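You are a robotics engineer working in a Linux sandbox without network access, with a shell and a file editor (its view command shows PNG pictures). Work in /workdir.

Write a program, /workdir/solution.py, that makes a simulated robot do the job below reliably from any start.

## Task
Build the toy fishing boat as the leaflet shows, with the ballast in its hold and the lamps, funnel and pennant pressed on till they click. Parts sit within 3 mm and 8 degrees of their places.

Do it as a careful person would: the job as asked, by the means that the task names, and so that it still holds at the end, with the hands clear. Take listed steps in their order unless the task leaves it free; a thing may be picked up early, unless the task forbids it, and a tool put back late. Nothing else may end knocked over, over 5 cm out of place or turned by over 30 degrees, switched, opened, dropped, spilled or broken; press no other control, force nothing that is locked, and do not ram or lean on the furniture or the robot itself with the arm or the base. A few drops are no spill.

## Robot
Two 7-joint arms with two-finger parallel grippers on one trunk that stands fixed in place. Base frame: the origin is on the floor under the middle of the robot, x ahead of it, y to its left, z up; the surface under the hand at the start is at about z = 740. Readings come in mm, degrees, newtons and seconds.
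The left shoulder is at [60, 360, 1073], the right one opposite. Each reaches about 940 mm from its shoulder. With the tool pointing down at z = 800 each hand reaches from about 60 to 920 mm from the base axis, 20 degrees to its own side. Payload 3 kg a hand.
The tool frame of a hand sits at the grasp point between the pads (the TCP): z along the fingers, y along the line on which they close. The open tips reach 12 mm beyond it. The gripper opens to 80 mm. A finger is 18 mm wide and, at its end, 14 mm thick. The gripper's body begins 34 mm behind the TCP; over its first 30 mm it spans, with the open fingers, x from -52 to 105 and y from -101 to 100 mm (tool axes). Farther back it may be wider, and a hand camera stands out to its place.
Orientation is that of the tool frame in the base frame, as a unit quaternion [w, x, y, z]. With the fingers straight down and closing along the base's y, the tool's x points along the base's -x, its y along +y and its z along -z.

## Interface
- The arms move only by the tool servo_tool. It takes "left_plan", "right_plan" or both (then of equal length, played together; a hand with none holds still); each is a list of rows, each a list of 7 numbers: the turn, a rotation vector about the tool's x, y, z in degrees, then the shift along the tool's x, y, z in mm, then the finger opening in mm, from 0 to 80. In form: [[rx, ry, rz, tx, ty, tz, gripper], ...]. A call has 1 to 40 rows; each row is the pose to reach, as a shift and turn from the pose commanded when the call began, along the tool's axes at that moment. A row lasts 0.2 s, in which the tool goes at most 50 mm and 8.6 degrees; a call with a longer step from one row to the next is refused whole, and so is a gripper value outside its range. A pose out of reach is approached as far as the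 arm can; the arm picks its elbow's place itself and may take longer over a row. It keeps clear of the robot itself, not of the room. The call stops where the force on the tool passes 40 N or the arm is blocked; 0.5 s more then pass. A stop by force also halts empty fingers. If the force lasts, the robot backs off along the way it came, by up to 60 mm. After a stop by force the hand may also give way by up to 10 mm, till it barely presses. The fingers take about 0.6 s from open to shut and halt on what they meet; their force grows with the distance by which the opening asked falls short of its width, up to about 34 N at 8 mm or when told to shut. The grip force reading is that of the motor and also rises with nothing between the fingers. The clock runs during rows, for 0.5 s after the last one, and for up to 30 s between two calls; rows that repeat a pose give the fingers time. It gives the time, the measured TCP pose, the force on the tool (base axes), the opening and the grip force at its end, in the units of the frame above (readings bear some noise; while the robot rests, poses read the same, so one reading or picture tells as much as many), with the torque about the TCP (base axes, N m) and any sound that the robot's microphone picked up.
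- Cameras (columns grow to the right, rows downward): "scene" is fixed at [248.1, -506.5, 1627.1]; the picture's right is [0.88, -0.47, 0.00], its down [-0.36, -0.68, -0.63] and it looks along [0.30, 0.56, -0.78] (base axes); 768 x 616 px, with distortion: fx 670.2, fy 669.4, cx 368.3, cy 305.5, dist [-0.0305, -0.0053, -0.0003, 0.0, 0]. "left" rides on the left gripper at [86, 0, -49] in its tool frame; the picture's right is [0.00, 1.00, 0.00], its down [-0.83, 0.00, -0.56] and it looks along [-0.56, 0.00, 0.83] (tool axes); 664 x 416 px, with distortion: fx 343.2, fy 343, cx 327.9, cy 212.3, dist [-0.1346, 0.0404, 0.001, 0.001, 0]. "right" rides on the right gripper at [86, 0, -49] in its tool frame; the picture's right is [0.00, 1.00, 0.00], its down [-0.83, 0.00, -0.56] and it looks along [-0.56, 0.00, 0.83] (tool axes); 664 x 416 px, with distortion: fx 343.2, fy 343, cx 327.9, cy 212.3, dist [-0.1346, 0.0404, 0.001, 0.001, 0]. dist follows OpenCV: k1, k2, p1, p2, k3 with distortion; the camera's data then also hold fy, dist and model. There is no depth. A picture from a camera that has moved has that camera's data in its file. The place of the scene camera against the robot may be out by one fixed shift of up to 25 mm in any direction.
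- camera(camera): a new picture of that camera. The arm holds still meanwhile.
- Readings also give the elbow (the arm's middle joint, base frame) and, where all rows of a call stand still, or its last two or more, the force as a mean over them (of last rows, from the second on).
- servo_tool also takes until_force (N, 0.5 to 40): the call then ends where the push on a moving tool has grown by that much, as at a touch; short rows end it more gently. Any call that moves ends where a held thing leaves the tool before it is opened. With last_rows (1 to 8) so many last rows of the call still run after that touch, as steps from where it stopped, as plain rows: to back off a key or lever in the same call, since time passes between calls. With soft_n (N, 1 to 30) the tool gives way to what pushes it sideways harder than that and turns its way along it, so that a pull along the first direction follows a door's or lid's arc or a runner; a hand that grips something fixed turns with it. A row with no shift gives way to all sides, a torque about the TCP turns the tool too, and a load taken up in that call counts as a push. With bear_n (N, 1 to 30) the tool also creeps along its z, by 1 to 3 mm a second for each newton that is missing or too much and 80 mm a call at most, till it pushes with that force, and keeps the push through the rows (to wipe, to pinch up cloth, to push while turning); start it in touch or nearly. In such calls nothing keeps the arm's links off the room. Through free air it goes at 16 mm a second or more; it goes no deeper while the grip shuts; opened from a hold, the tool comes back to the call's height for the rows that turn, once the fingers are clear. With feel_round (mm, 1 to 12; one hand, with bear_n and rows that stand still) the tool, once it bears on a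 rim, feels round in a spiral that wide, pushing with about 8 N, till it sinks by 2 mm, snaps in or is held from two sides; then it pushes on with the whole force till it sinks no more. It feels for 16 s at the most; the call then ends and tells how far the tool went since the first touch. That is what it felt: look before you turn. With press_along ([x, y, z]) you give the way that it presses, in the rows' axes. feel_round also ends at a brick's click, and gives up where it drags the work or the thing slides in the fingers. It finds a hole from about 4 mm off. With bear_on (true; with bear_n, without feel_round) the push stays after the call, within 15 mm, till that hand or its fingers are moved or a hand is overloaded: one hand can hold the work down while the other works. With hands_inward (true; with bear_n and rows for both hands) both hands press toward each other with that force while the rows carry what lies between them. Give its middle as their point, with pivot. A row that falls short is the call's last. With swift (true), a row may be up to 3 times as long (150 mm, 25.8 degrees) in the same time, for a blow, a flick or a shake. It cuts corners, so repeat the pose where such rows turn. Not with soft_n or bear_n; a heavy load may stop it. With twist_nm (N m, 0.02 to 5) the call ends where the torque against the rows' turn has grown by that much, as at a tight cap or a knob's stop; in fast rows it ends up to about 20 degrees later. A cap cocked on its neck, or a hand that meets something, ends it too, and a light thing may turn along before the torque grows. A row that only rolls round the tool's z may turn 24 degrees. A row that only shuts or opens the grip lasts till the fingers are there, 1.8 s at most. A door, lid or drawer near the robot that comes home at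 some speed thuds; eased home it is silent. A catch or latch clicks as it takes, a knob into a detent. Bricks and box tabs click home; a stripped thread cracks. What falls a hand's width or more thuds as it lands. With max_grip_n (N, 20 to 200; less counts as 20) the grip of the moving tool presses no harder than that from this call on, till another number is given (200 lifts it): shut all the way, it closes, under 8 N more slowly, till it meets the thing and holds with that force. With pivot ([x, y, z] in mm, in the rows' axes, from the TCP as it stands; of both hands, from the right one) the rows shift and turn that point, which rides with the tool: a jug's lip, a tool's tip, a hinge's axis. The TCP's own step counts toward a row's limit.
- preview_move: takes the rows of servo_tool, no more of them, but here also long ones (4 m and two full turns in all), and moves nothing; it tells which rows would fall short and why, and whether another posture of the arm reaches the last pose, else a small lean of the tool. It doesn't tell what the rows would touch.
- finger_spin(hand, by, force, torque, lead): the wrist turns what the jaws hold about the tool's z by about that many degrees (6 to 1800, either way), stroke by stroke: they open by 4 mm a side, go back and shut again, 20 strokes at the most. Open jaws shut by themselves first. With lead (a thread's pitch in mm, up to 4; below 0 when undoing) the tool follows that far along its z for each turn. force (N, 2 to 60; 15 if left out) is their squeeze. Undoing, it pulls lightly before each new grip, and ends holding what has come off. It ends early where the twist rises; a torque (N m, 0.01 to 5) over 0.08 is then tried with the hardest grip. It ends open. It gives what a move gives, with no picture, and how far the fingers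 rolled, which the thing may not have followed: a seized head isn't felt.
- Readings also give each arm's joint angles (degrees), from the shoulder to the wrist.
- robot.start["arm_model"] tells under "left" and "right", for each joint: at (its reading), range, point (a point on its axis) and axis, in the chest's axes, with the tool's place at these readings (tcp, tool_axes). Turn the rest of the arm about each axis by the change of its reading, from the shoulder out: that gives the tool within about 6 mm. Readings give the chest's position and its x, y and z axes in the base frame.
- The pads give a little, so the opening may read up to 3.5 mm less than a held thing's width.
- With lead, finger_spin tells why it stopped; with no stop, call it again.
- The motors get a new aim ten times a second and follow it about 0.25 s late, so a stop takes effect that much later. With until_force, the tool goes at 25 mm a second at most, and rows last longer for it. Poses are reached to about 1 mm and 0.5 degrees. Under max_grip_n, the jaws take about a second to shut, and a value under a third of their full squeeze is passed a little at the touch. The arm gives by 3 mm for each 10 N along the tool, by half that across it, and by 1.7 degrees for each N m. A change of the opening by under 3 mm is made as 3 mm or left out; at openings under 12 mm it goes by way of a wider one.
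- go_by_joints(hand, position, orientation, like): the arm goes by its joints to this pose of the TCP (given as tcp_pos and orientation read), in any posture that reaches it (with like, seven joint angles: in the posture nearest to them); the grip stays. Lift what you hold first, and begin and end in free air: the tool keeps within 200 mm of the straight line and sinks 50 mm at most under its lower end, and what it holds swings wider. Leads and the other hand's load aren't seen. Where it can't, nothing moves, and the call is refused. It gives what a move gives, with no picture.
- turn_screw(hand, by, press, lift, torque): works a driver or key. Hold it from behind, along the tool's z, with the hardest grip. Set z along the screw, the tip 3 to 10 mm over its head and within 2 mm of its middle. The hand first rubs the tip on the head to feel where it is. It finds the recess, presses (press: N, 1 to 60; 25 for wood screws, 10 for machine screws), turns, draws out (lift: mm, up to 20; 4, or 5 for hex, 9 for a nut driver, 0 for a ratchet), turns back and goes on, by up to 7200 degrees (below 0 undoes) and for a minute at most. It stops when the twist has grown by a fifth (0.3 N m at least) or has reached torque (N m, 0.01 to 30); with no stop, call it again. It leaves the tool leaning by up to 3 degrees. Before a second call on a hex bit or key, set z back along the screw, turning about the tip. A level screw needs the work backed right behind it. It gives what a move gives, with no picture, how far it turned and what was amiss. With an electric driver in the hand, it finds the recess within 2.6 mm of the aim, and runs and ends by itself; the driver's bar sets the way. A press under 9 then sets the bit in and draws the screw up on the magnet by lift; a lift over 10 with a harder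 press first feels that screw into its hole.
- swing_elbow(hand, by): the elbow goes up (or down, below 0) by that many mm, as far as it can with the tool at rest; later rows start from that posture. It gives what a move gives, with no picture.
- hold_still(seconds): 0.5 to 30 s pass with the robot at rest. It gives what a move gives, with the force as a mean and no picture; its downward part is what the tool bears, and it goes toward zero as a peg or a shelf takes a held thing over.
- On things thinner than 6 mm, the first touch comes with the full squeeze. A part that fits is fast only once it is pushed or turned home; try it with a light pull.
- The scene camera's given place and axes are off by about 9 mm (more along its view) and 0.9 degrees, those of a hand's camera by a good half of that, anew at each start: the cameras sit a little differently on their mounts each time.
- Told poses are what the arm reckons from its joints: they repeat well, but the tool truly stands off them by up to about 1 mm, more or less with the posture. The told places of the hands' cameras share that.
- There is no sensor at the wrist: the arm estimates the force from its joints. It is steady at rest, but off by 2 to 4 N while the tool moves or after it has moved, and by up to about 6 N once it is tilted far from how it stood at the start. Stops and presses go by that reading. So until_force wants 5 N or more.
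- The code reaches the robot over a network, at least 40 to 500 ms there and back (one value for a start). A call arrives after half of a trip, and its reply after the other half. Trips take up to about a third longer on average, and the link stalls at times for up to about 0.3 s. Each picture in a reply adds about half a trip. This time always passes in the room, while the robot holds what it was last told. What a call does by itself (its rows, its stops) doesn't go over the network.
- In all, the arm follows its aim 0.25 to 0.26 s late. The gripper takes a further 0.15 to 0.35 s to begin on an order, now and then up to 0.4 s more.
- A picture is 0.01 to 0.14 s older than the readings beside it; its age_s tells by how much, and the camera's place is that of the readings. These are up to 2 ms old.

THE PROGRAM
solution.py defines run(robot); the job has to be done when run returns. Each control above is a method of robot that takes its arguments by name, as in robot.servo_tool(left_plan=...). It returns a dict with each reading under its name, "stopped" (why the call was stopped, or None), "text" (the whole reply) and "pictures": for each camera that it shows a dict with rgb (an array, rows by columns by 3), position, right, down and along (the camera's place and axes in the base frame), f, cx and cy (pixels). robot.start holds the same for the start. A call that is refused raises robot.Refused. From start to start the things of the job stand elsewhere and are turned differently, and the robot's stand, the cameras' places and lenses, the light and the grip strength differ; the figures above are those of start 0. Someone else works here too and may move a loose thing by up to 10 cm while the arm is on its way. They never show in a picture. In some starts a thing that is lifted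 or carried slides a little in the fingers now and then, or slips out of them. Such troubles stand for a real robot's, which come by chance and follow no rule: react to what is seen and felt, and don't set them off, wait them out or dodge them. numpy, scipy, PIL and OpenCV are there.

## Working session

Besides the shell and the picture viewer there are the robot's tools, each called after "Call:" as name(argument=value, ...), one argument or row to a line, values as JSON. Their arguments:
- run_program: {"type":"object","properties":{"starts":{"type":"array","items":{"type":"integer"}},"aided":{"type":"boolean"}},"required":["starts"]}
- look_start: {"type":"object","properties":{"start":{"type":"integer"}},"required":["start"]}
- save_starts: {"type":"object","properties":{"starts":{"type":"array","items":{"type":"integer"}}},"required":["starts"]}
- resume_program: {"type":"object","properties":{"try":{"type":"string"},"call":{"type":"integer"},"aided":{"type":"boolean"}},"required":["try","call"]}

Start 0 reads:
clock: 0.0
left_tcp_pos: [482.2, 338.9, 1042.6]
left_orientation: [0.0, 0.0, 1.0, 0.0]
left_force: [0.0, 0.0, 0.0]
left_torque: [0.0, 0.0, 0.0]
left_width: 79.9
left_grip_force: 0.1
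left_joint angles: [1.9, -19.6, 0.9, 144.0, 0.4, 55.7, 2.6]
left_elbow: [31.0, 360.0, 1397.9]
right_tcp_pos: [406.7, -54.1, 1079.9]
right_orientation: [0.0, 0.0, 1.0, 0.0]
right_force: [0.0, 0.0, 0.0]
right_torque: [0.0, 0.0, 0.0]
right_width: 79.9
right_grip_force: 0.0
right_joint angles: [31.8, -15.1, 9.1, 133.7, 2.7, 61.3, 39.3]
right_elbow: [50.1, -350.9, 1398.9]
chest position: [-0.0, 0.0, 1073.1]
chest axes: [[1.0, 0.0, 0.0], [0.0, 1.0, 0.0], [0.0, 0.0, 1.0]]
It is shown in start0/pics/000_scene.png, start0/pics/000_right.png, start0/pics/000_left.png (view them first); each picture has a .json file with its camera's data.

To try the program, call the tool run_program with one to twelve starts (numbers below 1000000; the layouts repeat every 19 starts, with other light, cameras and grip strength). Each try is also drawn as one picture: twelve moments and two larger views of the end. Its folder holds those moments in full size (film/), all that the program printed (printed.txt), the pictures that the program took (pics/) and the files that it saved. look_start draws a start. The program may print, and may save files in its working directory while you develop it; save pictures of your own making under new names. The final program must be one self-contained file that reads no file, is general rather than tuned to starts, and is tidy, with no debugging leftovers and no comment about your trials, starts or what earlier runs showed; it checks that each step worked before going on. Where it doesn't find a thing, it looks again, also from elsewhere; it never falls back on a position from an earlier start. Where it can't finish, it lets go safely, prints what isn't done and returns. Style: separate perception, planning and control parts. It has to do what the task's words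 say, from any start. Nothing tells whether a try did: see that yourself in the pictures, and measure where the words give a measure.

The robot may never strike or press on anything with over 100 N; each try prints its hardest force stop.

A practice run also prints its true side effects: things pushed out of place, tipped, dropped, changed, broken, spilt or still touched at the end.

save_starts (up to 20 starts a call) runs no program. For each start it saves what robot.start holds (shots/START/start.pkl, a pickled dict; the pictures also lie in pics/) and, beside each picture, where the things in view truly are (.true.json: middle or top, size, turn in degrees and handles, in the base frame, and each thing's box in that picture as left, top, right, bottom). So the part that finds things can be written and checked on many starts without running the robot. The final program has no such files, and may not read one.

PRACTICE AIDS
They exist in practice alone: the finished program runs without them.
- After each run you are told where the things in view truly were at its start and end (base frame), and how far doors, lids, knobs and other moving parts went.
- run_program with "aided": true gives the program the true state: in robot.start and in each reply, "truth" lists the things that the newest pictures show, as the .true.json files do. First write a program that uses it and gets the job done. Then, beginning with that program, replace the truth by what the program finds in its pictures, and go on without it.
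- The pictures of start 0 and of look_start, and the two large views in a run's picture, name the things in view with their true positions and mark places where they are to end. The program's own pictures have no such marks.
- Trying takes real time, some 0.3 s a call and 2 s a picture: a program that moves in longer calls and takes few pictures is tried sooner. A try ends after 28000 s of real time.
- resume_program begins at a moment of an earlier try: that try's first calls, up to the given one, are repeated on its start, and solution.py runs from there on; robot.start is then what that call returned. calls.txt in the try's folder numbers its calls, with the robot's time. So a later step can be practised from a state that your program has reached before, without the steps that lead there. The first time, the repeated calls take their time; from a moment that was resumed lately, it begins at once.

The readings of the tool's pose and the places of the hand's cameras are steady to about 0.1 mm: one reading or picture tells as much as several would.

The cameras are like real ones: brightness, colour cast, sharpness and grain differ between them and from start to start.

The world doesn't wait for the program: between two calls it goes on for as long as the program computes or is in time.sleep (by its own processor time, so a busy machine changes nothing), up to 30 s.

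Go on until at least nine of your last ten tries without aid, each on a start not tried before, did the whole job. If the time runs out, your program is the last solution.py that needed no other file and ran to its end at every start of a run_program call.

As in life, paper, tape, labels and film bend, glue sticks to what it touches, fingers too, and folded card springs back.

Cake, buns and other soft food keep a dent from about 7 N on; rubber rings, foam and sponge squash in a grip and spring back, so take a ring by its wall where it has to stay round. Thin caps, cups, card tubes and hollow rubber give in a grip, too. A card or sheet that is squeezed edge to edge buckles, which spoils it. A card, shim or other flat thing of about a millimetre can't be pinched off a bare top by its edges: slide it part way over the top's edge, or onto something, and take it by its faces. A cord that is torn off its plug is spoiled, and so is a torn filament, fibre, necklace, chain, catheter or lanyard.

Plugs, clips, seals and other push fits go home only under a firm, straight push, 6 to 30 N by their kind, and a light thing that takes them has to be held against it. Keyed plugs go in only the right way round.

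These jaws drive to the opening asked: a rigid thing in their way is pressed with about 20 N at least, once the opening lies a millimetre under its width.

```bash
cd /workdir; ls -laR . | head -50; cat start0/pics/*.json; nproc; free -g; python3 -c "import cv2, scipy, numpy; print(cv2.__version__, scipy.__version__, numpy.__version__)"; python3 --version; pip list 2>/dev/null
```

```text
.:
total 16
drwxr-xr-x  4 agent agent 4096 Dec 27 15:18 .
drwxr-xr-x 22 root  root  4096 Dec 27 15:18 ..
drwxr-xr-x  2 agent agent 4096 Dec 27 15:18 pics
drwxr-xr-x  3 agent agent 4096 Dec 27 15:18 start0

./pics:
total 8
drwxr-xr-x 2 agent agent 4096 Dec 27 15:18 .
drwxr-xr-x 4 agent agent 4096 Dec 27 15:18 ..

./start0:
total 12
drwxr-xr-x 3 agent agent 4096 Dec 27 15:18 .
drwxr-xr-x 4 agent agent 4096 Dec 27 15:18 ..
drwxr-xr-x 2 agent agent 4096 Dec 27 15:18 pics

./start0/pics:
total 1444
drwxr-xr-x 2 agent agent   4096 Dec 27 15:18 .
drwxr-xr-x 3 agent agent   4096 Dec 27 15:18 ..
-rw-r--r-- 1 agent agent    265 Jan  1  1970 000_left.json
-rw-r--r-- 1 agent agent 401540 Jan  1  1970 000_left.png
-rw-r--r-- 1 agent agent    269 Jan  1  1970 000_right.json
-rw-r--r-- 1 agent agent 391880 Jan  1  1970 000_right.png
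-rw-r--r-- 1 agent agent    272 Jan  1  1970 000_scene.json
-rw-r--r-- 1 agent agent 655727 Jan  1  1970 000_scene.png
{"position": [396.5, 339.5, 1090.9], "right": [0.0004, 1.0, -0.0007], "down": [0.827, 0.0, 0.5622], "along": [0.5622, -0.0007, -0.827], "f": 343.2, "cx": 327.9, "cy": 212.3, "fy": 343.0, "dist": [-0.1346, 0.0404, 0.001, 0.001, 0], "model": "radial", "age_s": 0.043}{"position": [321.6, -54.8, 1128.3], "right": [0.0007, 1.0, -0.0012], "down": [0.8268, 0.0001, 0.5625], "along": [0.5625, -0.0013, -0.8268], "f": 343.2, "cx": 327.9, "cy": 212.3, "fy": 343.0, "dist": [-0.1346, 0.0404, 0.001, 0.001, 0], "model": "radial", "age_s": 0.03}{"position": [248.1, -506.5, 1627.1], "right": [0.8827, -0.47, 0.0], "down": [-0.3645, -0.6845, -0.6313], "along": [0.2967, 0.5573, -0.7755], "f": 670.2, "cx": 368.3, "cy": 305.5, "fy": 669.4, "dist": [-0.0305, -0.0053, -0.0003, 0.0, 0], "model": "radial", "age_s": 0.039}2
               total        used        free      shared  buff/cache   available
Mem:               3           0           3           0           0           3
Swap:              0           0           0
4.12.0 1.16.1 2.3.5
Python 3.13.15
```

View /workdir/start0/pics/000_scene.png

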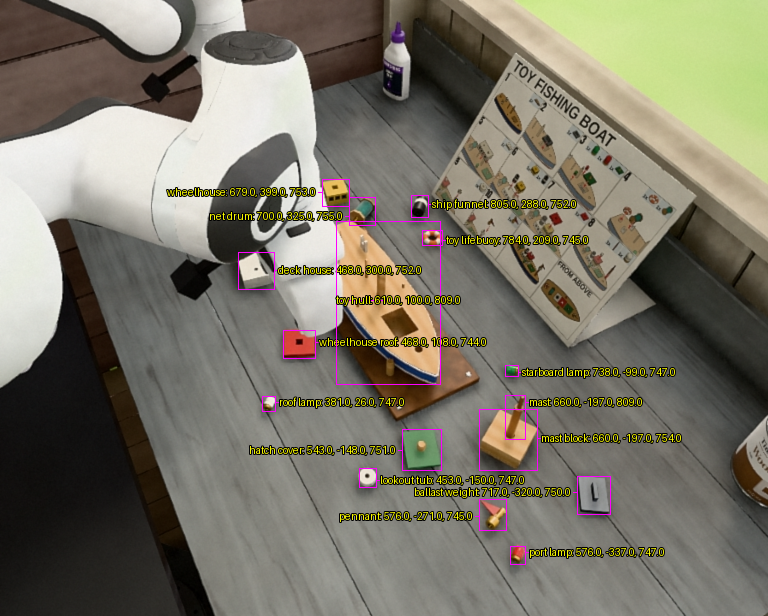

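View /workdir/start0/pics/000_right.png

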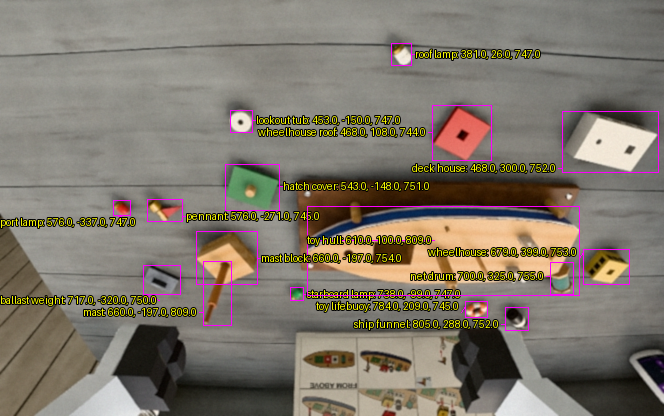

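View /workdir/start0/pics/000_left.png

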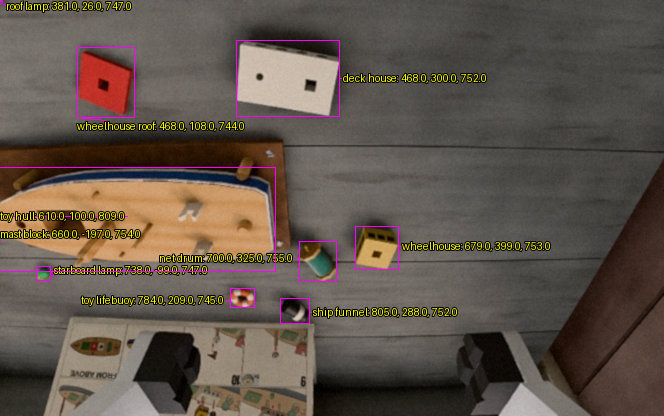

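Call:
save_starts(
  starts=[0,1,2,3,4,5,6,7,8,9,10,11,12,13,14,15,16,17,18],
)

```text
shots/0: start.pkl, pics/000_scene.true.json, pics/000_right.true.json, pics/000_left.true.json
shots/1: start.pkl, pics/000_scene.true.json, pics/000_right.true.json, pics/000_left.true.json
shots/2: start.pkl, pics/000_scene.true.json, pics/000_right.true.json, pics/000_left.true.json
shots/3: start.pkl, pics/000_scene.true.json, pics/000_right.true.json, pics/000_left.true.json
shots/4: start.pkl, pics/000_scene.true.json, pics/000_right.true.json, pics/000_left.true.json
shots/5: start.pkl, pics/000_scene.true.json, pics/000_right.true.json, pics/000_left.true.json
shots/6: start.pkl, pics/000_scene.true.json, pics/000_right.true.json, pics/000_left.true.json
shots/7: start.pkl, pics/000_scene.true.json, pics/000_right.true.json, pics/000_left.true.json
shots/8: start.pkl, pics/000_scene.true.json, pics/000_right.true.json, pics/000_left.true.json
shots/9: start.pkl, pics/000_scene.true.json, pics/000_right.true.json, pics/000_left.true.json
shots/10: start.pkl, pics/000_scene.true.json, pics/000_right.true.json, pics/000_left.true.json
shots/11: start.pkl, pics/000_scene.true.json, pics/000_right.true.json, pics/000_left.true.json
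shots/12: start.pkl, pics/000_scene.true.json, pics/000_right.true.json, pics/000_left.true.json
shots/13: start.pkl, pics/000_scene.true.json, pics/000_right.true.json, pics/000_left.true.json
shots/14: start.pkl, pics/000_scene.true.json, pics/000_right.true.json, pics/000_left.true.json
shots/15: start.pkl, pics/000_scene.true.json, pics/000_right.true.json, pics/000_left.true.json
shots/16: start.pkl, pics/000_scene.true.json, pics/000_right.true.json, pics/000_left.true.json
shots/17: start.pkl, pics/000_scene.true.json, pics/000_right.true.json, pics/000_left.true.json
shots/18: start.pkl, pics/000_scene.true.json, pics/000_right.true.json, pics/000_left.true.json
```

```bash
cd /workdir; ls -la shots/0 shots/0/pics; cat shots/0/pics/000_scene.true.json; python3 -c "
import pickle
s=pickle.load(open('shots/0/start.pkl','rb'))
for k,v in s.items():
    if k=='pictures':
        for c,p in v.items(): print(c,{a:(b if a!='rgb' else b.shape) for a,b in p.items()})
    else: print(k,':',v)
"
```

```text
shots/0:
total 3024
drwxr-xr-x  3 agent agent    4096 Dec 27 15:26 .
drwxr-xr-x 21 agent agent    4096 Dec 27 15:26 ..
drwxr-xr-x  2 agent agent    4096 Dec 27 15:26 pics
-rw-r--r--  1 agent agent 3081529 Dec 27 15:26 start.pkl

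shots/0/pics:
total 1452
drwxr-xr-x 2 agent agent   4096 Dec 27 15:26 .
drwxr-xr-x 3 agent agent   4096 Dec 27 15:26 ..
-rw-r--r-- 1 agent agent    265 Jan  1  1970 000_left.json
-rw-r--r-- 1 agent agent 409832 Jan  1  1970 000_left.png
-rw-r--r-- 1 agent agent   2557 Jan  1  1970 000_left.true.json
-rw-r--r-- 1 agent agent    269 Jan  1  1970 000_right.json
-rw-r--r-- 1 agent agent 382614 Jan  1  1970 000_right.png
-rw-r--r-- 1 agent agent   2740 Jan  1  1970 000_right.true.json
-rw-r--r-- 1 agent agent    272 Jan  1  1970 000_scene.json
-rw-r--r-- 1 agent agent 652333 Jan  1  1970 000_scene.png
-rw-r--r-- 1 agent agent   2742 Jan  1  1970 000_scene.true.json
{"time_s": 0.0, "things": [{"name": "ballast weight", "centre": [717.0, -320.0, 750.0], "size": [50.0, 38.0, 20.0], "yaw": 56.0, "tilt": 0, "foot_top_z": [740.0, 760.0], "box": [577, 476, 610, 514]}, {"name": "hatch cover", "centre": [543.0, -148.0, 751.0], "size": [58.0, 48.0, 23.0], "yaw": 68.0, "tilt": 0, "foot_top_z": [740.0, 763.0], "box": [402, 429, 441, 470]}, {"name": "deck house", "centre": [468.0, 300.0, 752.0], "size": [90.0, 52.0, 24.0], "yaw": 79.0, "tilt": 0, "foot_top_z": [740.0, 764.0], "box": [238, 252, 274, 289]}, {"name": "wheelhouse", "centre": [679.0, 399.0, 753.0], "size": [42.0, 42.0, 26.0], "yaw": 76.0, "tilt": 0, "foot_top_z": [740.0, 766.0], "box": [322, 179, 349, 206]}, {"name": "wheelhouse roof", "centre": [468.0, 108.0, 744.0], "size": [50.0, 50.0, 9.0], "yaw": -25.0, "tilt": 0, "foot_top_z": [740.0, 749.0], "box": [283, 330, 315, 358]}, {"name": "net drum", "centre": [700.0, 325.0, 755.0], "size": [30.0, 64.0, 30.0], "yaw": 121.0, "tilt": 0, "foot_top_z": [740.0, 770.0], "box": [349, 197, 375, 225]}, {"name": "toy lifebuoy", "centre": [784.0, 209.0, 745.0], "size": [36.0, 36.0, 10.0],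 "yaw": 125.0, "tilt": 0, "foot_top_z": [740.0, 750.0], "box": [422, 230, 442, 245]}, {"name": "mast", "centre": [660.0, -197.0, 809.0], "size": [12.0, 12.0, 122.0], "yaw": -61.0, "tilt": 0, "foot_top_z": [748.0, 870.0], "box": [505, 395, 525, 439]}, {"name": "lookout tub", "centre": [453.0, -150.0, 747.0], "size": [24.0, 24.0, 14.0], "yaw": -123.0, "tilt": 0, "foot_top_z": [740.0, 754.0], "box": [359, 468, 376, 487]}, {"name": "roof lamp", "centre": [381.0, 26.0, 747.0], "size": [14.0, 14.0, 20.0], "yaw": 42.0, "tilt": 91, "foot_top_z": [740.0, 754.0], "box": [262, 396, 275, 411]}, {"name": "port lamp", "centre": [576.0, -337.0, 747.0], "size": [14.0, 14.0, 20.0], "yaw": 30.0, "tilt": 91, "foot_top_z": [740.0, 754.0], "box": [510, 546, 525, 564]}, {"name": "starboard lamp", "centre": [738.0, -99.0, 747.0], "size": [14.0, 14.0, 20.0], "yaw": 138.0, "tilt": 91, "foot_top_z": [740.0, 754.0], "box": [505, 365, 518, 376]}, {"name": "ship funnel", "centre": [805.0, 288.0, 752.0], "size": [24.0, 24.0, 38.0], "yaw": 45.0, "tilt": 90, "foot_top_z": [740.0, 764.0], "box": [411, 195, 428, 217]}, {"name": "pennant", "centre": [576.0, -271.0, 745.0], "size": [42.0, 15.0, 35.0], "yaw": 109.0, "tilt": 99, "foot_top_z": [732.0, 758.0], "box": [479, 499, 506, 530]}, {"name": "toy hull", "centre": [610.0, 100.0, 809.0], "size": [350.0, 110.0, 113.0], "yaw": -90.0, "tilt": 0, "foot_top_z": [752.0, 865.0], "box": [336, 221, 440, 384]}, {"name": "mast block", "centre": [660.0, -197.0, 754.0], "size": [60.0, 60.0, 28.0], "yaw": -61.0, "tilt": 0, "foot_top_z": [740.0, 768.0], "box": [479, 409, 537, 470]}]}stopped : None
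text : clock: 0.0
left_tcp_pos: [482.2, 338.9, 1042.6]
left_orientation: [0.0, 0.0, 1.0, 0.0]
left_force: [0.0, 0.0, 0.0]
left_torque: [0.0, 0.0, 0.0]
left_width: 79.9
left_grip_force: 0.1
left_joint angles: [1.9, -19.6, 0.9, 144.0, 0.4, 55.7, 2.6]
left_elbow: [31.0, 360.0, 1397.9]
right_tcp_pos: [406.7, -54.1, 1079.9]
right_orientation: [0.0, 0.0, 1.0, 0.0]
right_force: [0.0, 0.0, 0.0]
right_torque: [0.0, 0.0, 0.0]
right_width: 79.9
right_grip_force: 0.0
right_joint angles: [31.8, -15.1, 9.1, 133.7, 2.7, 61.3, 39.3]
right_elbow: [50.1, -350.9, 1398.9]
chest position: [-0.0, 0.0, 1073.1]
chest axes: [[1.0, 0.0, 0.0], [0.0, 1.0, 0.0], [0.0, 0.0, 1.0]]
clock : 0.0
left_tcp_pos : [482.2, 338.9, 1042.6]
left_orientation : [0.0, 0.0, 1.0, 0.0]
left_force : [0.0, 0.0, 0.0]
left_torque : [0.0, 0.0, 0.0]
left_width : 79.9
left_grip_force : 0.1
left_joint angles : [1.9, -19.6, 0.9, 144.0, 0.4, 55.7, 2.6]
left_elbow : [31.0, 360.0, 1397.9]
right_tcp_pos : [406.7, -54.1, 1079.9]
right_orientation : [0.0, 0.0, 1.0, 0.0]
right_force : [0.0, 0.0, 0.0]
right_torque : [0.0, 0.0, 0.0]
right_width : 79.9
right_grip_force : 0.0
right_joint angles : [31.8, -15.1, 9.1, 133.7, 2.7, 61.3, 39.3]
right_elbow : [50.1, -350.9, 1398.9]
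chest position : [-0.0, 0.0, 1073.1]
chest axes : [[1.0, 0.0, 0.0], [0.0, 1.0, 0.0], [0.0, 0.0, 1.0]]
scene {'position': array([ 248.1, -506.5, 1627.1]), 'right': array([ 0.8827, -0.47  ,  0.    ]), 'down': array([-0.3645, -0.6845, -0.6313]), 'along': array([ 0.2967,  0.5573, -0.7755]), 'f': 670.2, 'cx': 368.3, 'cy': 305.5, 'fy': 669.4, 'dist': array([-0.0305, -0.0053, -0.0003,  0.    ,  0.    ]), 'model': 'radial', 'age_s': 0.039, 'rgb': (616, 768, 3)}
right {'position': array([ 321.6,  -54.8, 1128.3]), 'right': array([ 7.0e-04,  1.0e+00, -1.2e-03]), 'down': array([8.268e-01, 1.000e-04, 5.625e-01]), 'along': array([ 0.5625, -0.0013, -0.8268]), 'f': 343.2, 'cx': 327.9, 'cy': 212.3, 'fy': 343.0, 'dist': array([-0.1346,  0.0404,  0.001 ,  0.001 ,  0.    ]), 'model': 'radial', 'age_s': 0.03, 'rgb': (416, 664, 3)}
left {'position': array([ 396.5,  339.5, 1090.9]), 'right': array([ 4.e-04,  1.e+00, -7.e-04]), 'down': array([0.827 , 0.    , 0.5622]), 'along': array([ 5.622e-01, -7.000e-04, -8.270e-01]), 'f': 343.2, 'cx': 327.9, 'cy': 212.3, 'fy': 343.0, 'dist': array([-0.1346,  0.0404,  0.001 ,  0.001 ,  0.    ]), 'model': 'radial', 'age_s': 0.043, 'rgb': (416, 664, 3)}
arm_model : {'left': {'at': [1.89, -19.65, 0.93, 144.02, 0.39, 55.67, 2.56], 'range': [[-164.0, 164.0], [-99.0, 99.0], [-164.0, 164.0], [6.0, 174.0], [-164.0, 164.0], [-33.0, 179.0], [-209.0, 119.0]], 'point': [[60.0, 360.0, 0.0], [60.0, 360.0, 0.0], [-46.2, 363.5, 297.6], [31.4, 359.6, 325.3], [394.5, 342.8, 176.6], [394.5, 342.8, 176.6], [482.4, 338.9, 69.6]], 'axis': [[0.0, 0.0, -1.0], [0.033, 0.9995, 0.0], [0.3361, -0.0111, -0.9418], [0.0483, 0.9988, 0.0055], [-0.8246, 0.0368, 0.5646], [0.0445, 0.999, -0.0001], [0.0008, 0.0001, 1.0]], 'slides': [False, False, False, False, False, False, False], 'tcp': [482.3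, 338.9, -30.4], 'tool_axes': [[-1.0, -0.0001, 0.0008], [-0.0001, 1.0, -0.0001], [-0.0008, -0.0001, -1.0]]}, 'right': {'at': [31.78, -15.14, 9.09, 133.7, 2.69, 61.32, 39.26], 'range': [[-164.0, 164.0], [-99.0, 99.0], [-164.0, 164.0], [6.0, 174.0], [-164.0, 164.0], [-33.0, 179.0], [-209.0, 119.0]], 'point': [[60.0, -360.0, 0.0], [60.0, -360.0, 0.0], [-10.1, -403.4, 305.0], [49.8, -351.0, 326.3], [338.8, -109.8, 214.0], [338.8, -109.8, 214.0], [406.9, -54.1, 107.0]], 'axis': [[0.0, 0.0, 1.0], [-0.5266, 0.8501, 0.0], [-0.222, -0.1375, 0.9653], [-0.6497, 0.7591, -0.0413], [0.679, 0.555, -0.4806], [-0.6329, 0.7743, 0.0], [-0.0006, -0.0005, -1.0]], 'slides': [False, False, False, False, False, False, False], 'tcp': [406.8, -54.2, 7.0], 'tool_axes': [[-1.0, 0.0, 0.0006], [0.0, 1.0, -0.0005], [-0.0006, -0.0005, -1.0]]}}
```

```bash
cd /workdir; mkdir -p v; cat > mont.py <<'E'
import sys, cv2, numpy as np
def mont(files,out,cols=2,scale=1.0,crop=None):
    ims=[]
    for f in files:
        im=cv2.imread(f) if isinstance(f,str) else f
        if crop: im=im[crop[1]:crop[3],crop[0]:crop[2]]
        if scale!=1: im=cv2.resize(im,None,fx=scale,fy=scale,interpolation=cv2.INTER_AREA if scale<1 else cv2.INTER_CUBIC)
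        ims.append(im)
    h=max(i.shape[0] for i in ims); w=max(i.shape[1] for i in ims)
    rows=(len(ims)+cols-1)//cols
    M=np.zeros((rows*h,cols*w,3),np.uint8)
    for k,im in enumerate(ims):
        r,c=divmod(k,cols); M[r*h:r*h+im.shape[0],c*w:c*w+im.shape[1]]=im
    cv2.imwrite(out,M)
if __name__=='__main__':
    mont(sys.argv[4:],sys.argv[1],int(sys.argv[2]),float(sys.argv[3]))
E
python3 mont.py v/a.png 3 0.8 shots/{1,2,3,4,5,6}/pics/000_scene.png
python3 mont.py v/b.png 3 0.8 shots/{7,8,9,10,11,12}/pics/000_scene.png
python3 mont.py v/c.png 3 0.8 shots/{13,14,15,16,17,18}/pics/000_scene.png
python3 - <<'E'
import json,glob
for s in range(19):
    T={}
    for f in glob.glob(f'shots/{s}/pics/*.true.json'):
        for t in json.load(open(f))['things']: T[t['name']]=t
    import pickle
    st=pickle.load(open(f'shots/{s}/start.pkl','rb'))
    print(s,len(T),st['left_tcp_pos'],st['right_tcp_pos'],st['chest position'],st['pictures']['scene']['position'], 'hull',T['toy hull']['centre'],T['toy hull']['yaw'],T['toy hull']['size'],T['toy hull']['foot_top_z'])
E
```

```text
0 16 [482.2, 338.9, 1042.6] [406.7, -54.1, 1079.9] [-0.0, 0.0, 1073.1] [ 248.1 -506.5 1627.1] hull [610.0, 100.0, 809.0] -90.0 [350.0, 110.0, 113.0] [752.0, 865.0]
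1 16 [616.8, 242.6, 1028.9] [568.1, -199.7, 1039.9] [0.1, -0.1, 1073.1] [ 181.7 -351.2 2114.6] hull [610.0, 0.0, 809.0] -90.0 [350.0, 110.0, 113.0] [752.0, 865.0]
2 15 [475.2, 231.2, 1027.5] [582.9, -260.9, 1053.8] [0.1, 0.1, 1073.2] [  97.4  610.3 1934.9] hull [610.0, 50.0, 809.0] -90.0 [350.0, 110.0, 113.0] [752.0, 865.0]
3 16 [530.2, 216.7, 1018.9] [499.9, -276.8, 1086.0] [0.1, -0.1, 1072.8] [ 343.2    7.8 1776.6] hull [610.0, -50.0, 809.0] -90.0 [350.0, 110.0, 113.0] [752.0, 865.0]
4 16 [602.0, 230.3, 1007.0] [477.3, -260.8, 1017.0] [-0.0, -0.1, 1072.9] [ 408.5 -717.5 1458.7] hull [610.0, 50.0, 809.0] -90.0 [350.0, 110.0, 113.0] [752.0, 865.0]
5 15 [539.8, 269.3, 1065.8] [499.4, -202.2, 1103.7] [0.0, 0.1, 1073.0] [ 260.5 -907.7 1565.7] hull [660.0, 150.0, 809.0] -90.0 [350.0, 110.0, 113.0] [752.0, 865.0]
6 16 [487.5, 288.6, 1086.8] [495.3, -144.4, 1006.0] [-0.1, 0.1, 1073.1] [ 373.7 -671.2 1491.2] hull [660.0, 50.0, 809.0] -90.0 [350.0, 110.0, 113.0] [752.0, 865.0]
7 16 [616.9, 277.2, 1020.6] [538.7, -157.5, 1042.2] [-0.1, 0.1, 1073.0] [ -28.5 -837.2 1538.1] hull [660.0, 100.0, 809.0] -90.0 [350.0, 110.0, 113.0] [752.0, 865.0]
8 16 [520.8, 235.9, 1094.3] [605.3, -221.1, 1106.4] [0.0, 0.1, 1073.2] [ -42.9 -869.6 1555.5] hull [610.0, 0.0, 809.0] -90.0 [350.0, 110.0, 113.0] [752.0, 865.0]
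9 16 [569.2, 178.8, 1105.2] [627.2, -308.5, 1026.4] [-0.0, -0.0, 1072.9] [  82.6 -665.7 1173.7] hull [660.0, 0.0, 809.0] -90.0 [350.0, 110.0, 113.0] [752.0, 865.0]
10 16 [631.8, 227.6, 1083.9] [505.7, -171.9, 1016.5] [0.1, 0.0, 1073.1] [  -77.9 -1180.9  1827.1] hull [610.0, 0.0, 809.0] -90.0 [350.0, 110.0, 113.0] [752.0, 865.0]
11 16 [586.2, 166.7, 1012.3] [544.1, -322.6, 1037.9] [-0.0, -0.2, 1073.0] [ 416.9   -4.2 1823.7] hull [660.0, 0.0, 809.0] -90.0 [350.0, 110.0, 113.0] [752.0, 865.0]
12 16 [536.2, 263.0, 1044.3] [640.0, -281.1, 1006.5] [0.0, -0.0, 1073.0] [ 369.2  -76.3 1781.2] hull [660.0, 50.0, 809.0] -90.0 [350.0, 110.0, 113.0] [752.0, 865.0]
13 16 [550.4, 268.8, 1025.1] [577.1, -162.4, 1106.3] [0.1, 0.0, 1073.1] [  99.5 -579.2 1393.5] hull [660.0, 50.0, 809.0] -90.0 [350.0, 110.0, 113.0] [752.0, 865.0]
14 16 [469.0, 261.9, 1063.1] [563.3, -229.3, 1030.7] [0.1, -0.0, 1073.1] [  152.3 -1115.9  1162.7] hull [610.0, 50.0, 809.0] -90.0 [350.0, 110.0, 113.0] [752.0, 865.0]
15 16 [546.1, 371.2, 1022.4] [504.0, -140.9, 1015.1] [-0.0, 0.0, 1073.0] [ 152.8 -186.4 2101.5] hull [610.0, 50.0, 809.0] -90.0 [350.0, 110.0, 113.0] [752.0, 865.0]
16 16 [555.9, 321.3, 1084.7] [546.3, -171.6, 1089.8] [-0.1, -0.1, 1073.0] [  44.6 -550.5 1402.6] hull [660.0, 50.0, 809.0] -90.0 [350.0, 110.0, 113.0] [752.0, 865.0]
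17 16 [511.8, 221.1, 1036.6] [498.0, -189.8, 1056.7] [0.0, -0.0, 1072.8] [ 360.  -725.7 1491.2] hull [660.0, 50.0, 809.0] -90.0 [350.0, 110.0, 113.0] [752.0, 865.0]
18 16 [579.4, 233.0, 1094.3] [595.3, -331.2, 1015.7] [0.1, -0.1, 1072.9] [ 314.7 -114.4 1759.6] hull [660.0, 0.0, 809.0] -90.0 [350.0, 110.0, 113.0] [752.0, 865.0]
```

View /workdir/v/a.png

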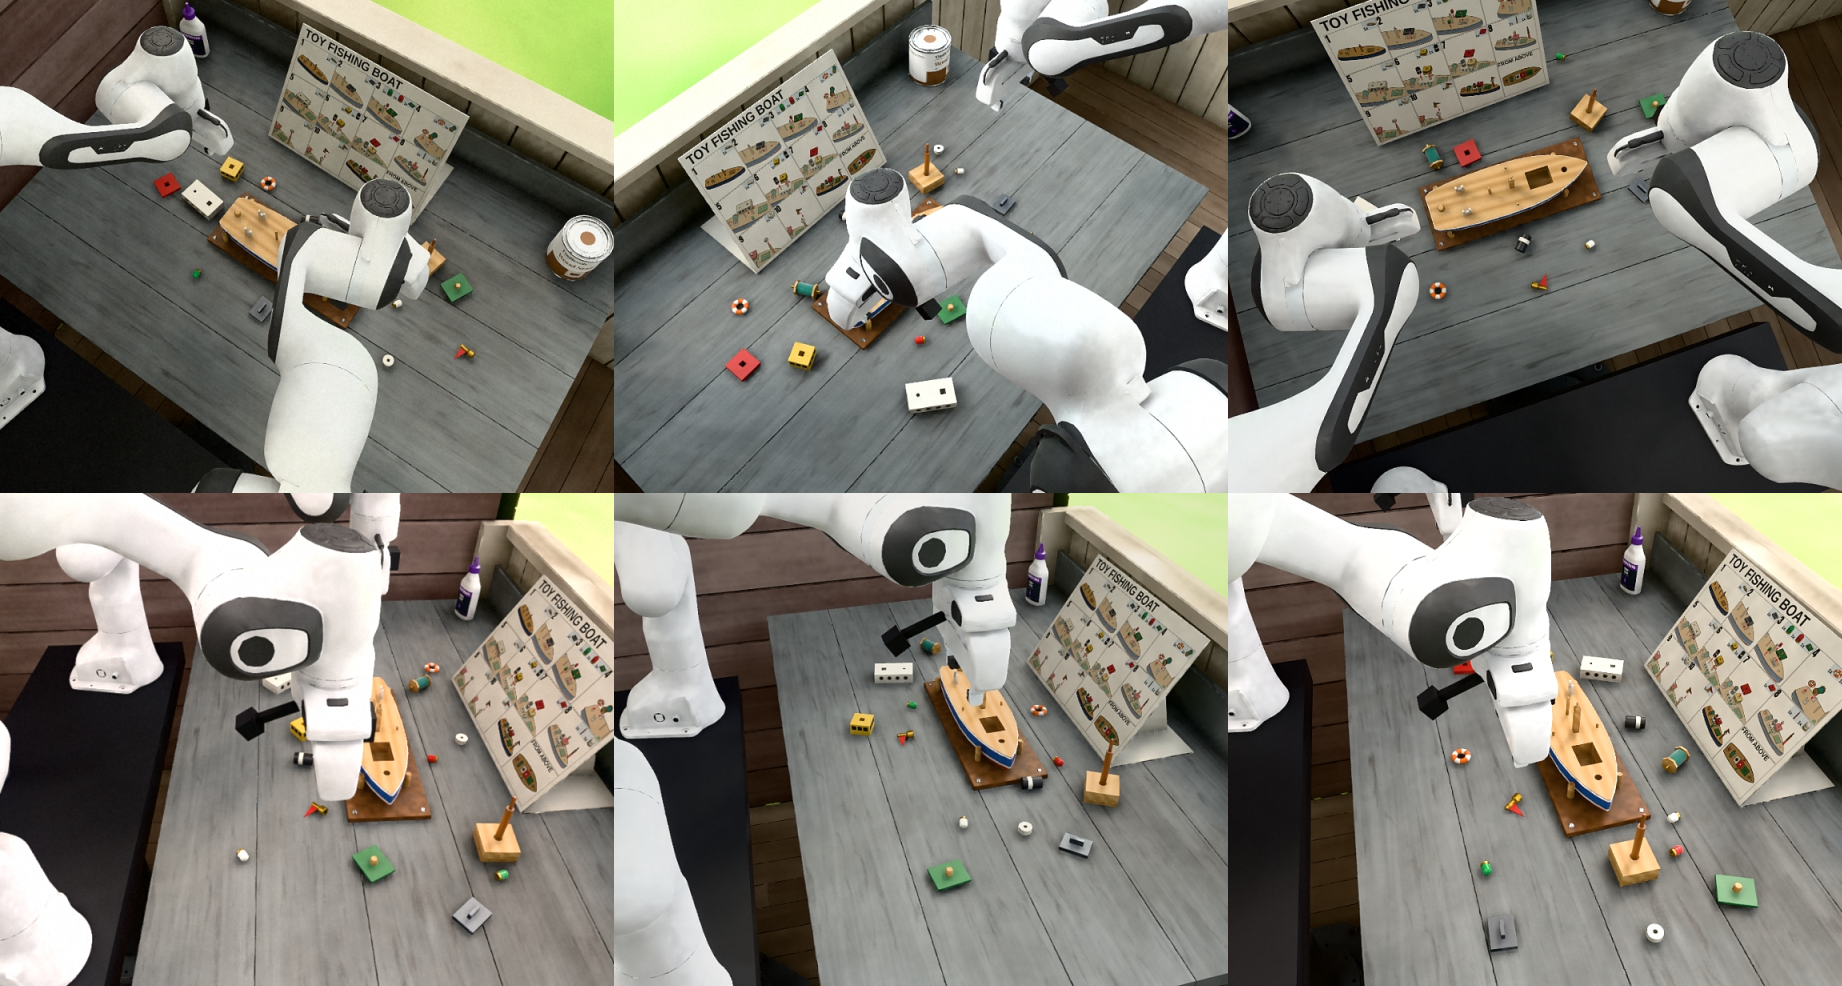

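View /workdir/v/b.png

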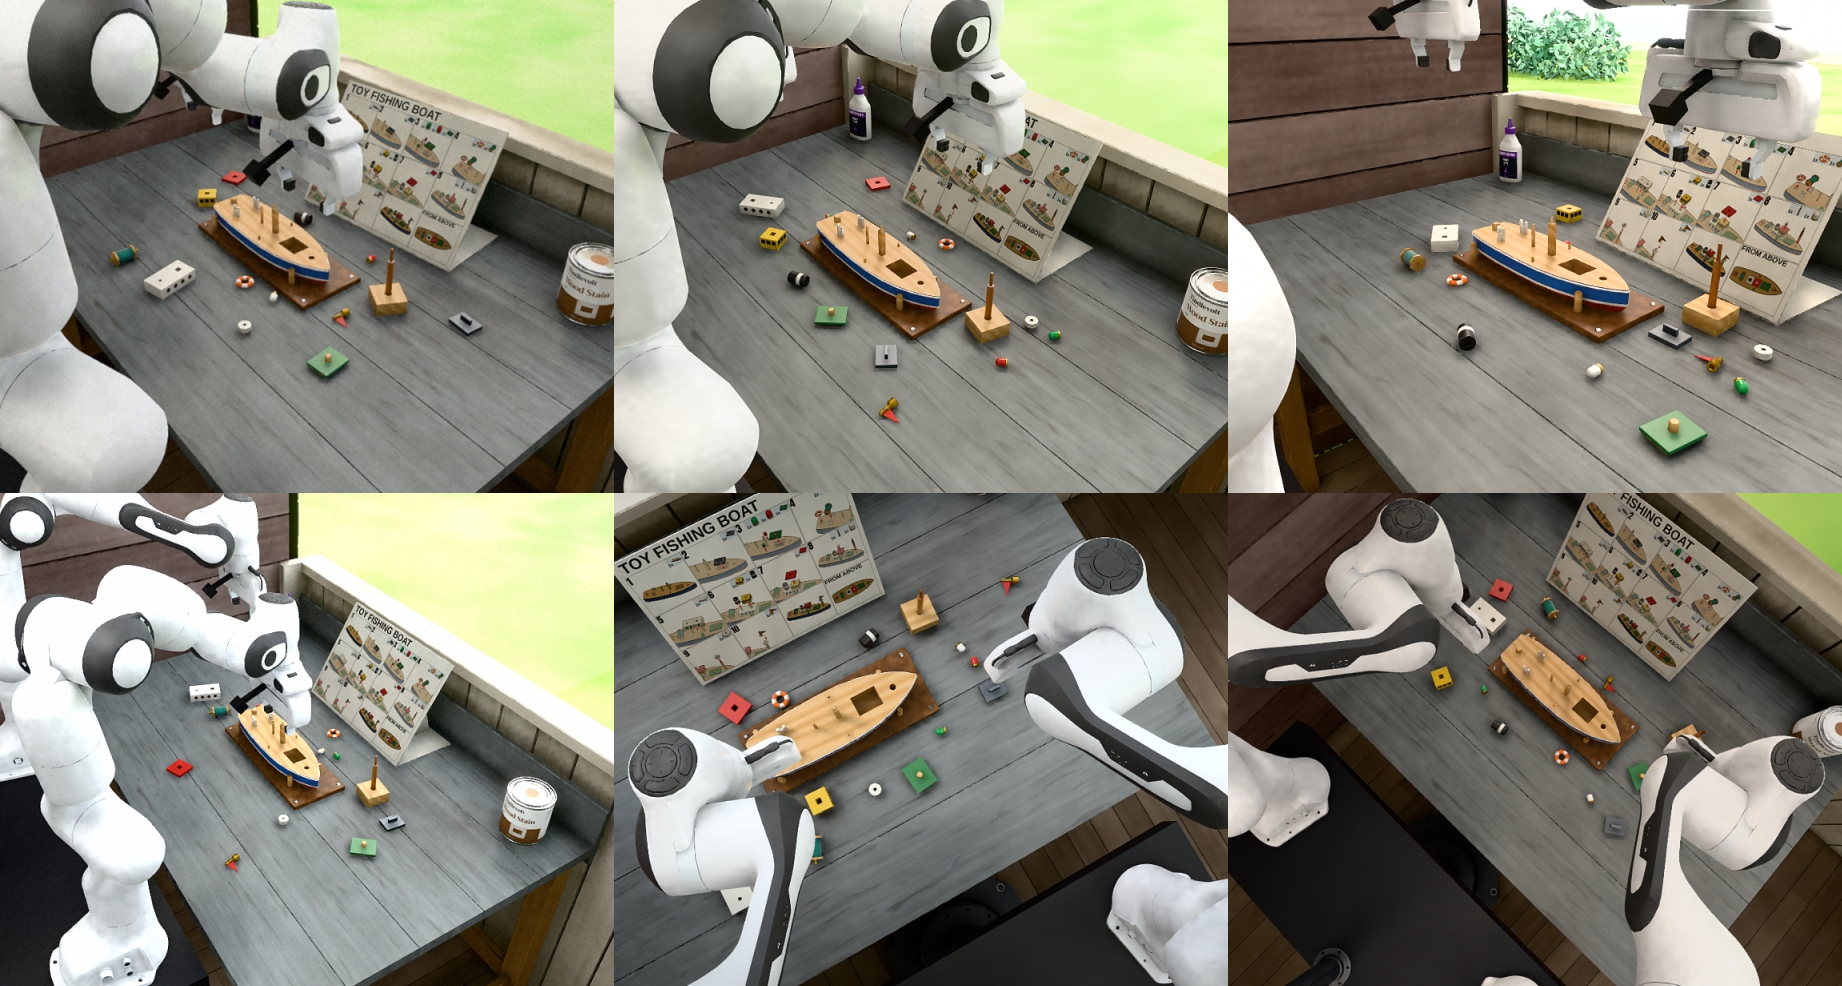

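```bash
cd /workdir; python3 - <<'E'
import json,glob,pickle
import numpy as np
A={}
for s in range(19):
    T={}
    for f in glob.glob(f'shots/{s}/pics/*.true.json'):
        for t in json.load(open(f))['things']: T[t['name']]=t
    for n,t in T.items(): A.setdefault(n,[]).append((s,t))
for n,l in A.items():
    print(n, set(tuple(t['size']) for s,t in l), set(tuple(t['foot_top_z']) for s,t in l), set(t['tilt'] for s,t in l), set(k for s,t in l for k in t)-{'name','centre','size','yaw','tilt','foot_top_z','box'})
    print('   ',' '.join(f"{s}:({t['centre'][0]:.0f},{t['centre'][1]:.0f},{t['yaw']:.0f})" for s,t in l))
E
```

```text
ballast weight {(50.0, 38.0, 20.0)} {(740.0, 760.0)} {0} set()
    0:(717,-320,56) 1:(471,-13,-3) 2:(543,-239,-86) 3:(526,-332,26) 4:(703,-331,37) 5:(710,-220,-40) 6:(446,-275,83) 7:(795,-307,-95) 8:(474,-193,-128) 9:(677,-244,-89) 10:(710,-348,-6) 11:(570,-306,-93) 12:(512,-254,123) 13:(590,-255,1) 14:(478,-50,-111) 15:(635,-259,-47) 16:(875,-270,71) 17:(660,-421,49) 18:(796,-350,-18)
hatch cover {(58.0, 48.0, 23.0)} {(740.0, 763.0)} {0} set()
    0:(543,-148,68) 1:(754,-342,153) 2:(461,56,71) 3:(702,-429,-89) 4:(566,-233,116) 5:(480,-234,-172) 6:(799,-303,-24) 7:(529,-228,-174) 8:(458,-47,139) 9:(509,-375,171) 10:(604,-379,140) 11:(489,-90,-174) 12:(644,-220,-117) 13:(504,46,-109) 14:(691,-301,131) 15:(852,-205,32) 16:(465,-95,-46) 17:(614,-232,-83) 18:(476,52,89)
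deck house {(90.0, 52.0, 24.0)} {(740.0, 764.0)} {0} set()
    0:(468,300,79) 1:(611,259,-98) 2:(371,227,-130) 3:(655,260,-139) 4:(431,295,41) 5:(526,396,168) 6:(799,266,-27) 7:(432,144,13) 8:(548,377,127) 9:(622,274,-124) 10:(563,382,-21) 11:(471,322,0) 12:(685,339,-89) 13:(557,331,14) 14:(532,424,88) 15:(607,359,-79) 16:(683,387,105) 17:(793,69,-77) 18:(675,378,-142)
wheelhouse {(42.0, 42.0, 26.0)} {(740.0, 766.0)} {0} set()
    0:(679,399,76) 1:(716,251,-174) 2:(615,332,-64) 3:(529,259,-167) 4:(470,108,35) 5:(416,207,66) 6:(684,349,6) 7:(665,377,-125) 8:(498,238,-149) 9:(916,219,3) 10:(762,231,-3) 11:(537,106,177) 12:(488,303,-26) 13:(874,324,-86) 14:(425,221,-163) 15:(465,-12,115) 16:(593,360,-157) 17:(404,175,179) 18:(625,248,127)
wheelhouse roof {(50.0, 50.0, 9.0)} {(740.0, 749.0)} {0} set()
    0:(468,108,-25) 1:(596,359,66) 2:(694,420,-89) 3:(730,12,-173) 4:(605,392,-55) 5:(726,442,115) 6:(512,366,170) 7:(782,435,23) 8:(829,299,163) 9:(725,247,-151) 10:(359,98,112) 11:(787,171,117) 12:(767,367,-72) 13:(780,261,-37) 14:(442,119,-76) 15:(749,421,-111) 16:(770,331,-114) 17:(741,299,-58) 18:(495,232,-106)
net drum {(30.0, 64.0, 30.0)} {(740.0, 770.0)} {0} set()
    0:(700,325,121) 1:(784,359,-13) 2:(718,221,-64) 3:(743,88,98) 4:(751,254,-59) 5:(642,495,-146) 6:(830,-34,-60) 7:(396,276,-87) 8:(649,215,-107) 9:(514,214,177) 10:(558,266,-106) 11:(463,156,-114) 12:(813,236,-19) 13:(811,151,130) 14:(561,342,-81) 15:(733,205,-166) 16:(783,436,173) 17:(526,347,-28) 18:(746,242,122)
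toy lifebuoy {(36.0, 36.0, 10.0)} {(740.0, 750.0)} {0} set()
    0:(784,209,125) 1:(735,159,-56) 2:(798,337,-75) 3:(453,165,3) 4:(800,331,-84) 5:(804,175,16) 6:(452,86,164) 7:(549,51,73) 8:(784,-7,-164) 9:(540,106,93) 10:(786,17,-3) 11:(759,82,-172) 12:(548,-50,-155) 13:(488,158,85) 14:(721,81,-174) 15:(459,114,16) 16:(492,67,-44) 17:(460,99,84) 18:(782,-27,-121)
mast {(12.0, 12.0, 122.0)} {(748.0, 870.0)} {0} set()
    0:(660,-197,-61) 1:(769,-254,-103) 2:(723,-178,-103) 3:(730,-277,-56) 4:(779,-205,-94) 5:(813,-106,-118) 6:(668,-218,-92) 7:(725,-174,-119) 8:(663,-251,-104) 9:(761,-254,-89) 10:(727,-246,-98) 11:(779,-250,-95) 12:(785,-245,-110) 13:(765,-184,-78) 14:(647,-187,-89) 15:(727,-200,-94) 16:(697,-261,-96) 17:(811,-113,-61) 18:(866,-231,-74)
lookout tub {(24.0, 24.0, 14.0)} {(740.0, 754.0)} {0} set()
    0:(453,-150,-123) 1:(527,-303,-161) 2:(761,-269,-169) 3:(512,-429,93) 4:(797,63,46) 5:(639,-164,153) 6:(653,-334,-110) 7:(469,-65,-153) 8:(733,-297,-42) 9:(733,-356,158) 10:(492,-210,163) 11:(506,0,-179) 12:(686,-342,-44) 13:(534,-82,94) 14:(403,-183,-135) 15:(569,-281,-164) 16:(775,-178,24) 17:(912,-131,-89) 18:(597,-270,-105)
roof lamp {(14.0, 14.0, 20.0)} {(740.0, 754.0)} {91} set()
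    0:(381,26,42) 1:(648,-253,-32) 2:(679,-249,-138) 3:(445,-180,-73) 4:(350,-206,-57) 5:(539,-124,-105) 6:(770,-151,-164) 7:(563,-27,-140) 8:(744,65,94) 9:(526,-238,-177) 10:(710,-36,-178) 11:(678,-292,-168) 12:(521,-167,60) 13:(846,-250,129) 14:(765,-3,-124) 15:(745,270,-8) 16:(808,-107,-96) 17:(497,21,-161) 18:(804,-83,-54)
port lamp {(14.0, 14.0, 20.0)} {(740.0, 754.0)} {91} set()
    0:(576,-337,30) 1:(731,-79,-104) 2:(464,150,50) 3:(647,-368,64) 4:(722,9,162) 5:(772,-5,-71) 6:(746,-213,14) 7:(802,-50,10) 8:(617,-333,138) 9:(794,99,11) 10:(672,236,-175) 11:(638,-302,-16) 12:(772,85,103) 13:(819,-124,-161) 14:(773,188,-111) 15:(518,78,-131) 16:(790,87,-151) 17:(805,251,56) 18:(806,46,-147)
starboard lamp {(14.0, 14.0, 20.0)} {(740.0, 754.0)} {91} set()
    0:(738,-99,138) 1:(455,158,-179) 2:(429,-15,126) 3:(887,-265,49) 4:(771,-264,16) 5:(538,260,-34) 6:(446,-168,-84) 7:(876,314,-142) 8:(739,-347,150) 9:(643,-378,-133) 10:(736,-75,-100) 11:(546,-170,82) 12:(540,208,57) 13:(682,300,-156) 14:(499,244,33) 15:(720,-52,173) 16:(841,25,-143) 17:(711,-328,-73) 18:(481,-31,36)
ship funnel {(24.0, 24.0, 38.0)} {(740.0, 764.0)} {90} set()
    0:(805,288,45) 1:(707,19,114) 2:(784,25,11) 3:(493,-42,-43) 4:(464,16,168) 5:(694,-56,171) 6:(801,84,-22) 7:(789,162,-66) 8:(467,83,-65) 9:(442,-68,61) 10:(776,293,103) 11:(785,-135,-75) 12:(497,110,-80) 13:(734,353,60) 14:(795,70,-177) 15:(418,191,74) 16:(787,228,110) 17:(641,292,-25) 18:(751,-104,77)
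pennant {(42.0, 15.0, 35.0)} {(732.0, 758.0)} {99} set()
    0:(576,-271,109) 1:(628,-428,168) 3:(403,-53,-32) 4:(475,-116,-138) 5:(496,144,-102) 6:(525,-59,-57) 7:(628,-160,-97) 8:(404,-302,-83) 9:(663,-315,103) 10:(332,-273,-84) 11:(745,-450,151) 12:(768,-19,-79) 13:(814,-306,171) 14:(757,-96,-16) 15:(521,-207,88) 16:(603,-188,154) 17:(450,-169,-128) 18:(704,-216,-23)
toy hull {(350.0, 110.0, 113.0)} {(752.0, 865.0)} {0} set()
    0:(610,100,-90) 1:(610,0,-90) 2:(610,50,-90) 3:(610,-50,-90) 4:(610,50,-90) 5:(660,150,-90) 6:(660,50,-90) 7:(660,100,-90) 8:(610,0,-90) 9:(660,0,-90) 10:(610,0,-90) 11:(660,0,-90) 12:(660,50,-90) 13:(660,50,-90) 14:(610,50,-90) 15:(610,50,-90) 16:(660,50,-90) 17:(660,50,-90) 18:(660,0,-90)
mast block {(60.0, 60.0, 28.0)} {(740.0, 768.0)} {0} set()
    0:(660,-197,-61) 1:(769,-254,-103) 2:(723,-178,-103) 3:(730,-277,-56) 4:(779,-205,-94) 6:(668,-218,-92) 7:(725,-174,-119) 8:(663,-251,-104) 9:(761,-254,-89) 10:(727,-246,-98) 11:(779,-250,-95) 12:(785,-245,-110) 13:(765,-184,-78) 14:(647,-187,-89) 15:(727,-200,-94) 16:(697,-261,-96) 17:(811,-113,-61) 18:(866,-231,-74)
```

```bash
cd /workdir; cat > solution.py <<'E'
import numpy as np, pickle, time
from scipy.spatial.transform import Rotation as Rot

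def q2R(q): return Rot.from_quat([q[1],q[2],q[3],q[0]]).as_matrix()
def rz(a): return Rot.from_euler('z',a,degrees=True).as_matrix()
def ry(a): return Rot.from_euler('y',a,degrees=True).as_matrix()
def rx(a): return Rot.from_euler('x',a,degrees=True).as_matrix()
DOWN=np.diag([-1.,1,-1])
class Arm:
    def __init__(s,robot,side):
        s.r=robot; s.side=side
        s.p=np.array(robot.start[side+'_tcp_pos'],float); s.R=q2R(robot.start[side+'_orientation']); s.g=80
    def go(s,p,R,g=None,**kw):
        p=np.array(p,float)
        if g is not None: s.g=g
        d=s.R.T@(p-s.p); rv=Rot.from_matrix(s.R.T@R).as_rotvec(degrees=True)
        n=int(max(np.ceil(np.linalg.norm(d)/40),np.ceil(np.linalg.norm(rv)/8),1))
        rows=[[*map(float,rv*(i+1)/n),*map(float,d*(i+1)/n),s.g] for i in range(n)]
        rows+= [rows[-1]]
        o=s.r.servo_tool(**{s.side+'_plan':rows},**kw)
        s.p=p; s.R=R
        print(s.side,p,o[s.side+'_tcp_pos'],o['stopped'],list(o.get('pictures',{})),o['clock'])
        return o
def run(robot):
    R=Arm(robot,'right'); L=Arm(robot,'left')
    shots=[]
    def shot(a):
        o=robot.camera(camera=a.side); shots.append({k:v for k,v in o.items()}); return o
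    o=L.go([450,450,1080],DOWN); print(o['text'])
    for p in ([700,-30,1050],[700,100,1050],[700,230,1050]):
        R.go(p,ry(-25)@DOWN); o=shot(R)
    print(o['text'])
    for p in ([740,230,950],[740,100,950],[740,-30,950]):
        R.go(p,ry(-25)@DOWN); o=shot(R)
    for p in ([610,-30,930],[610,100,930],[610,220,930]):
        R.go(p,DOWN); o=shot(R)
    print(robot.preview_move(right_plan=[[0,0,0,-400,0,0,80]]))
    pickle.dump(shots,open('shots.pkl','wb'))
E
```

```text
(no output)
```

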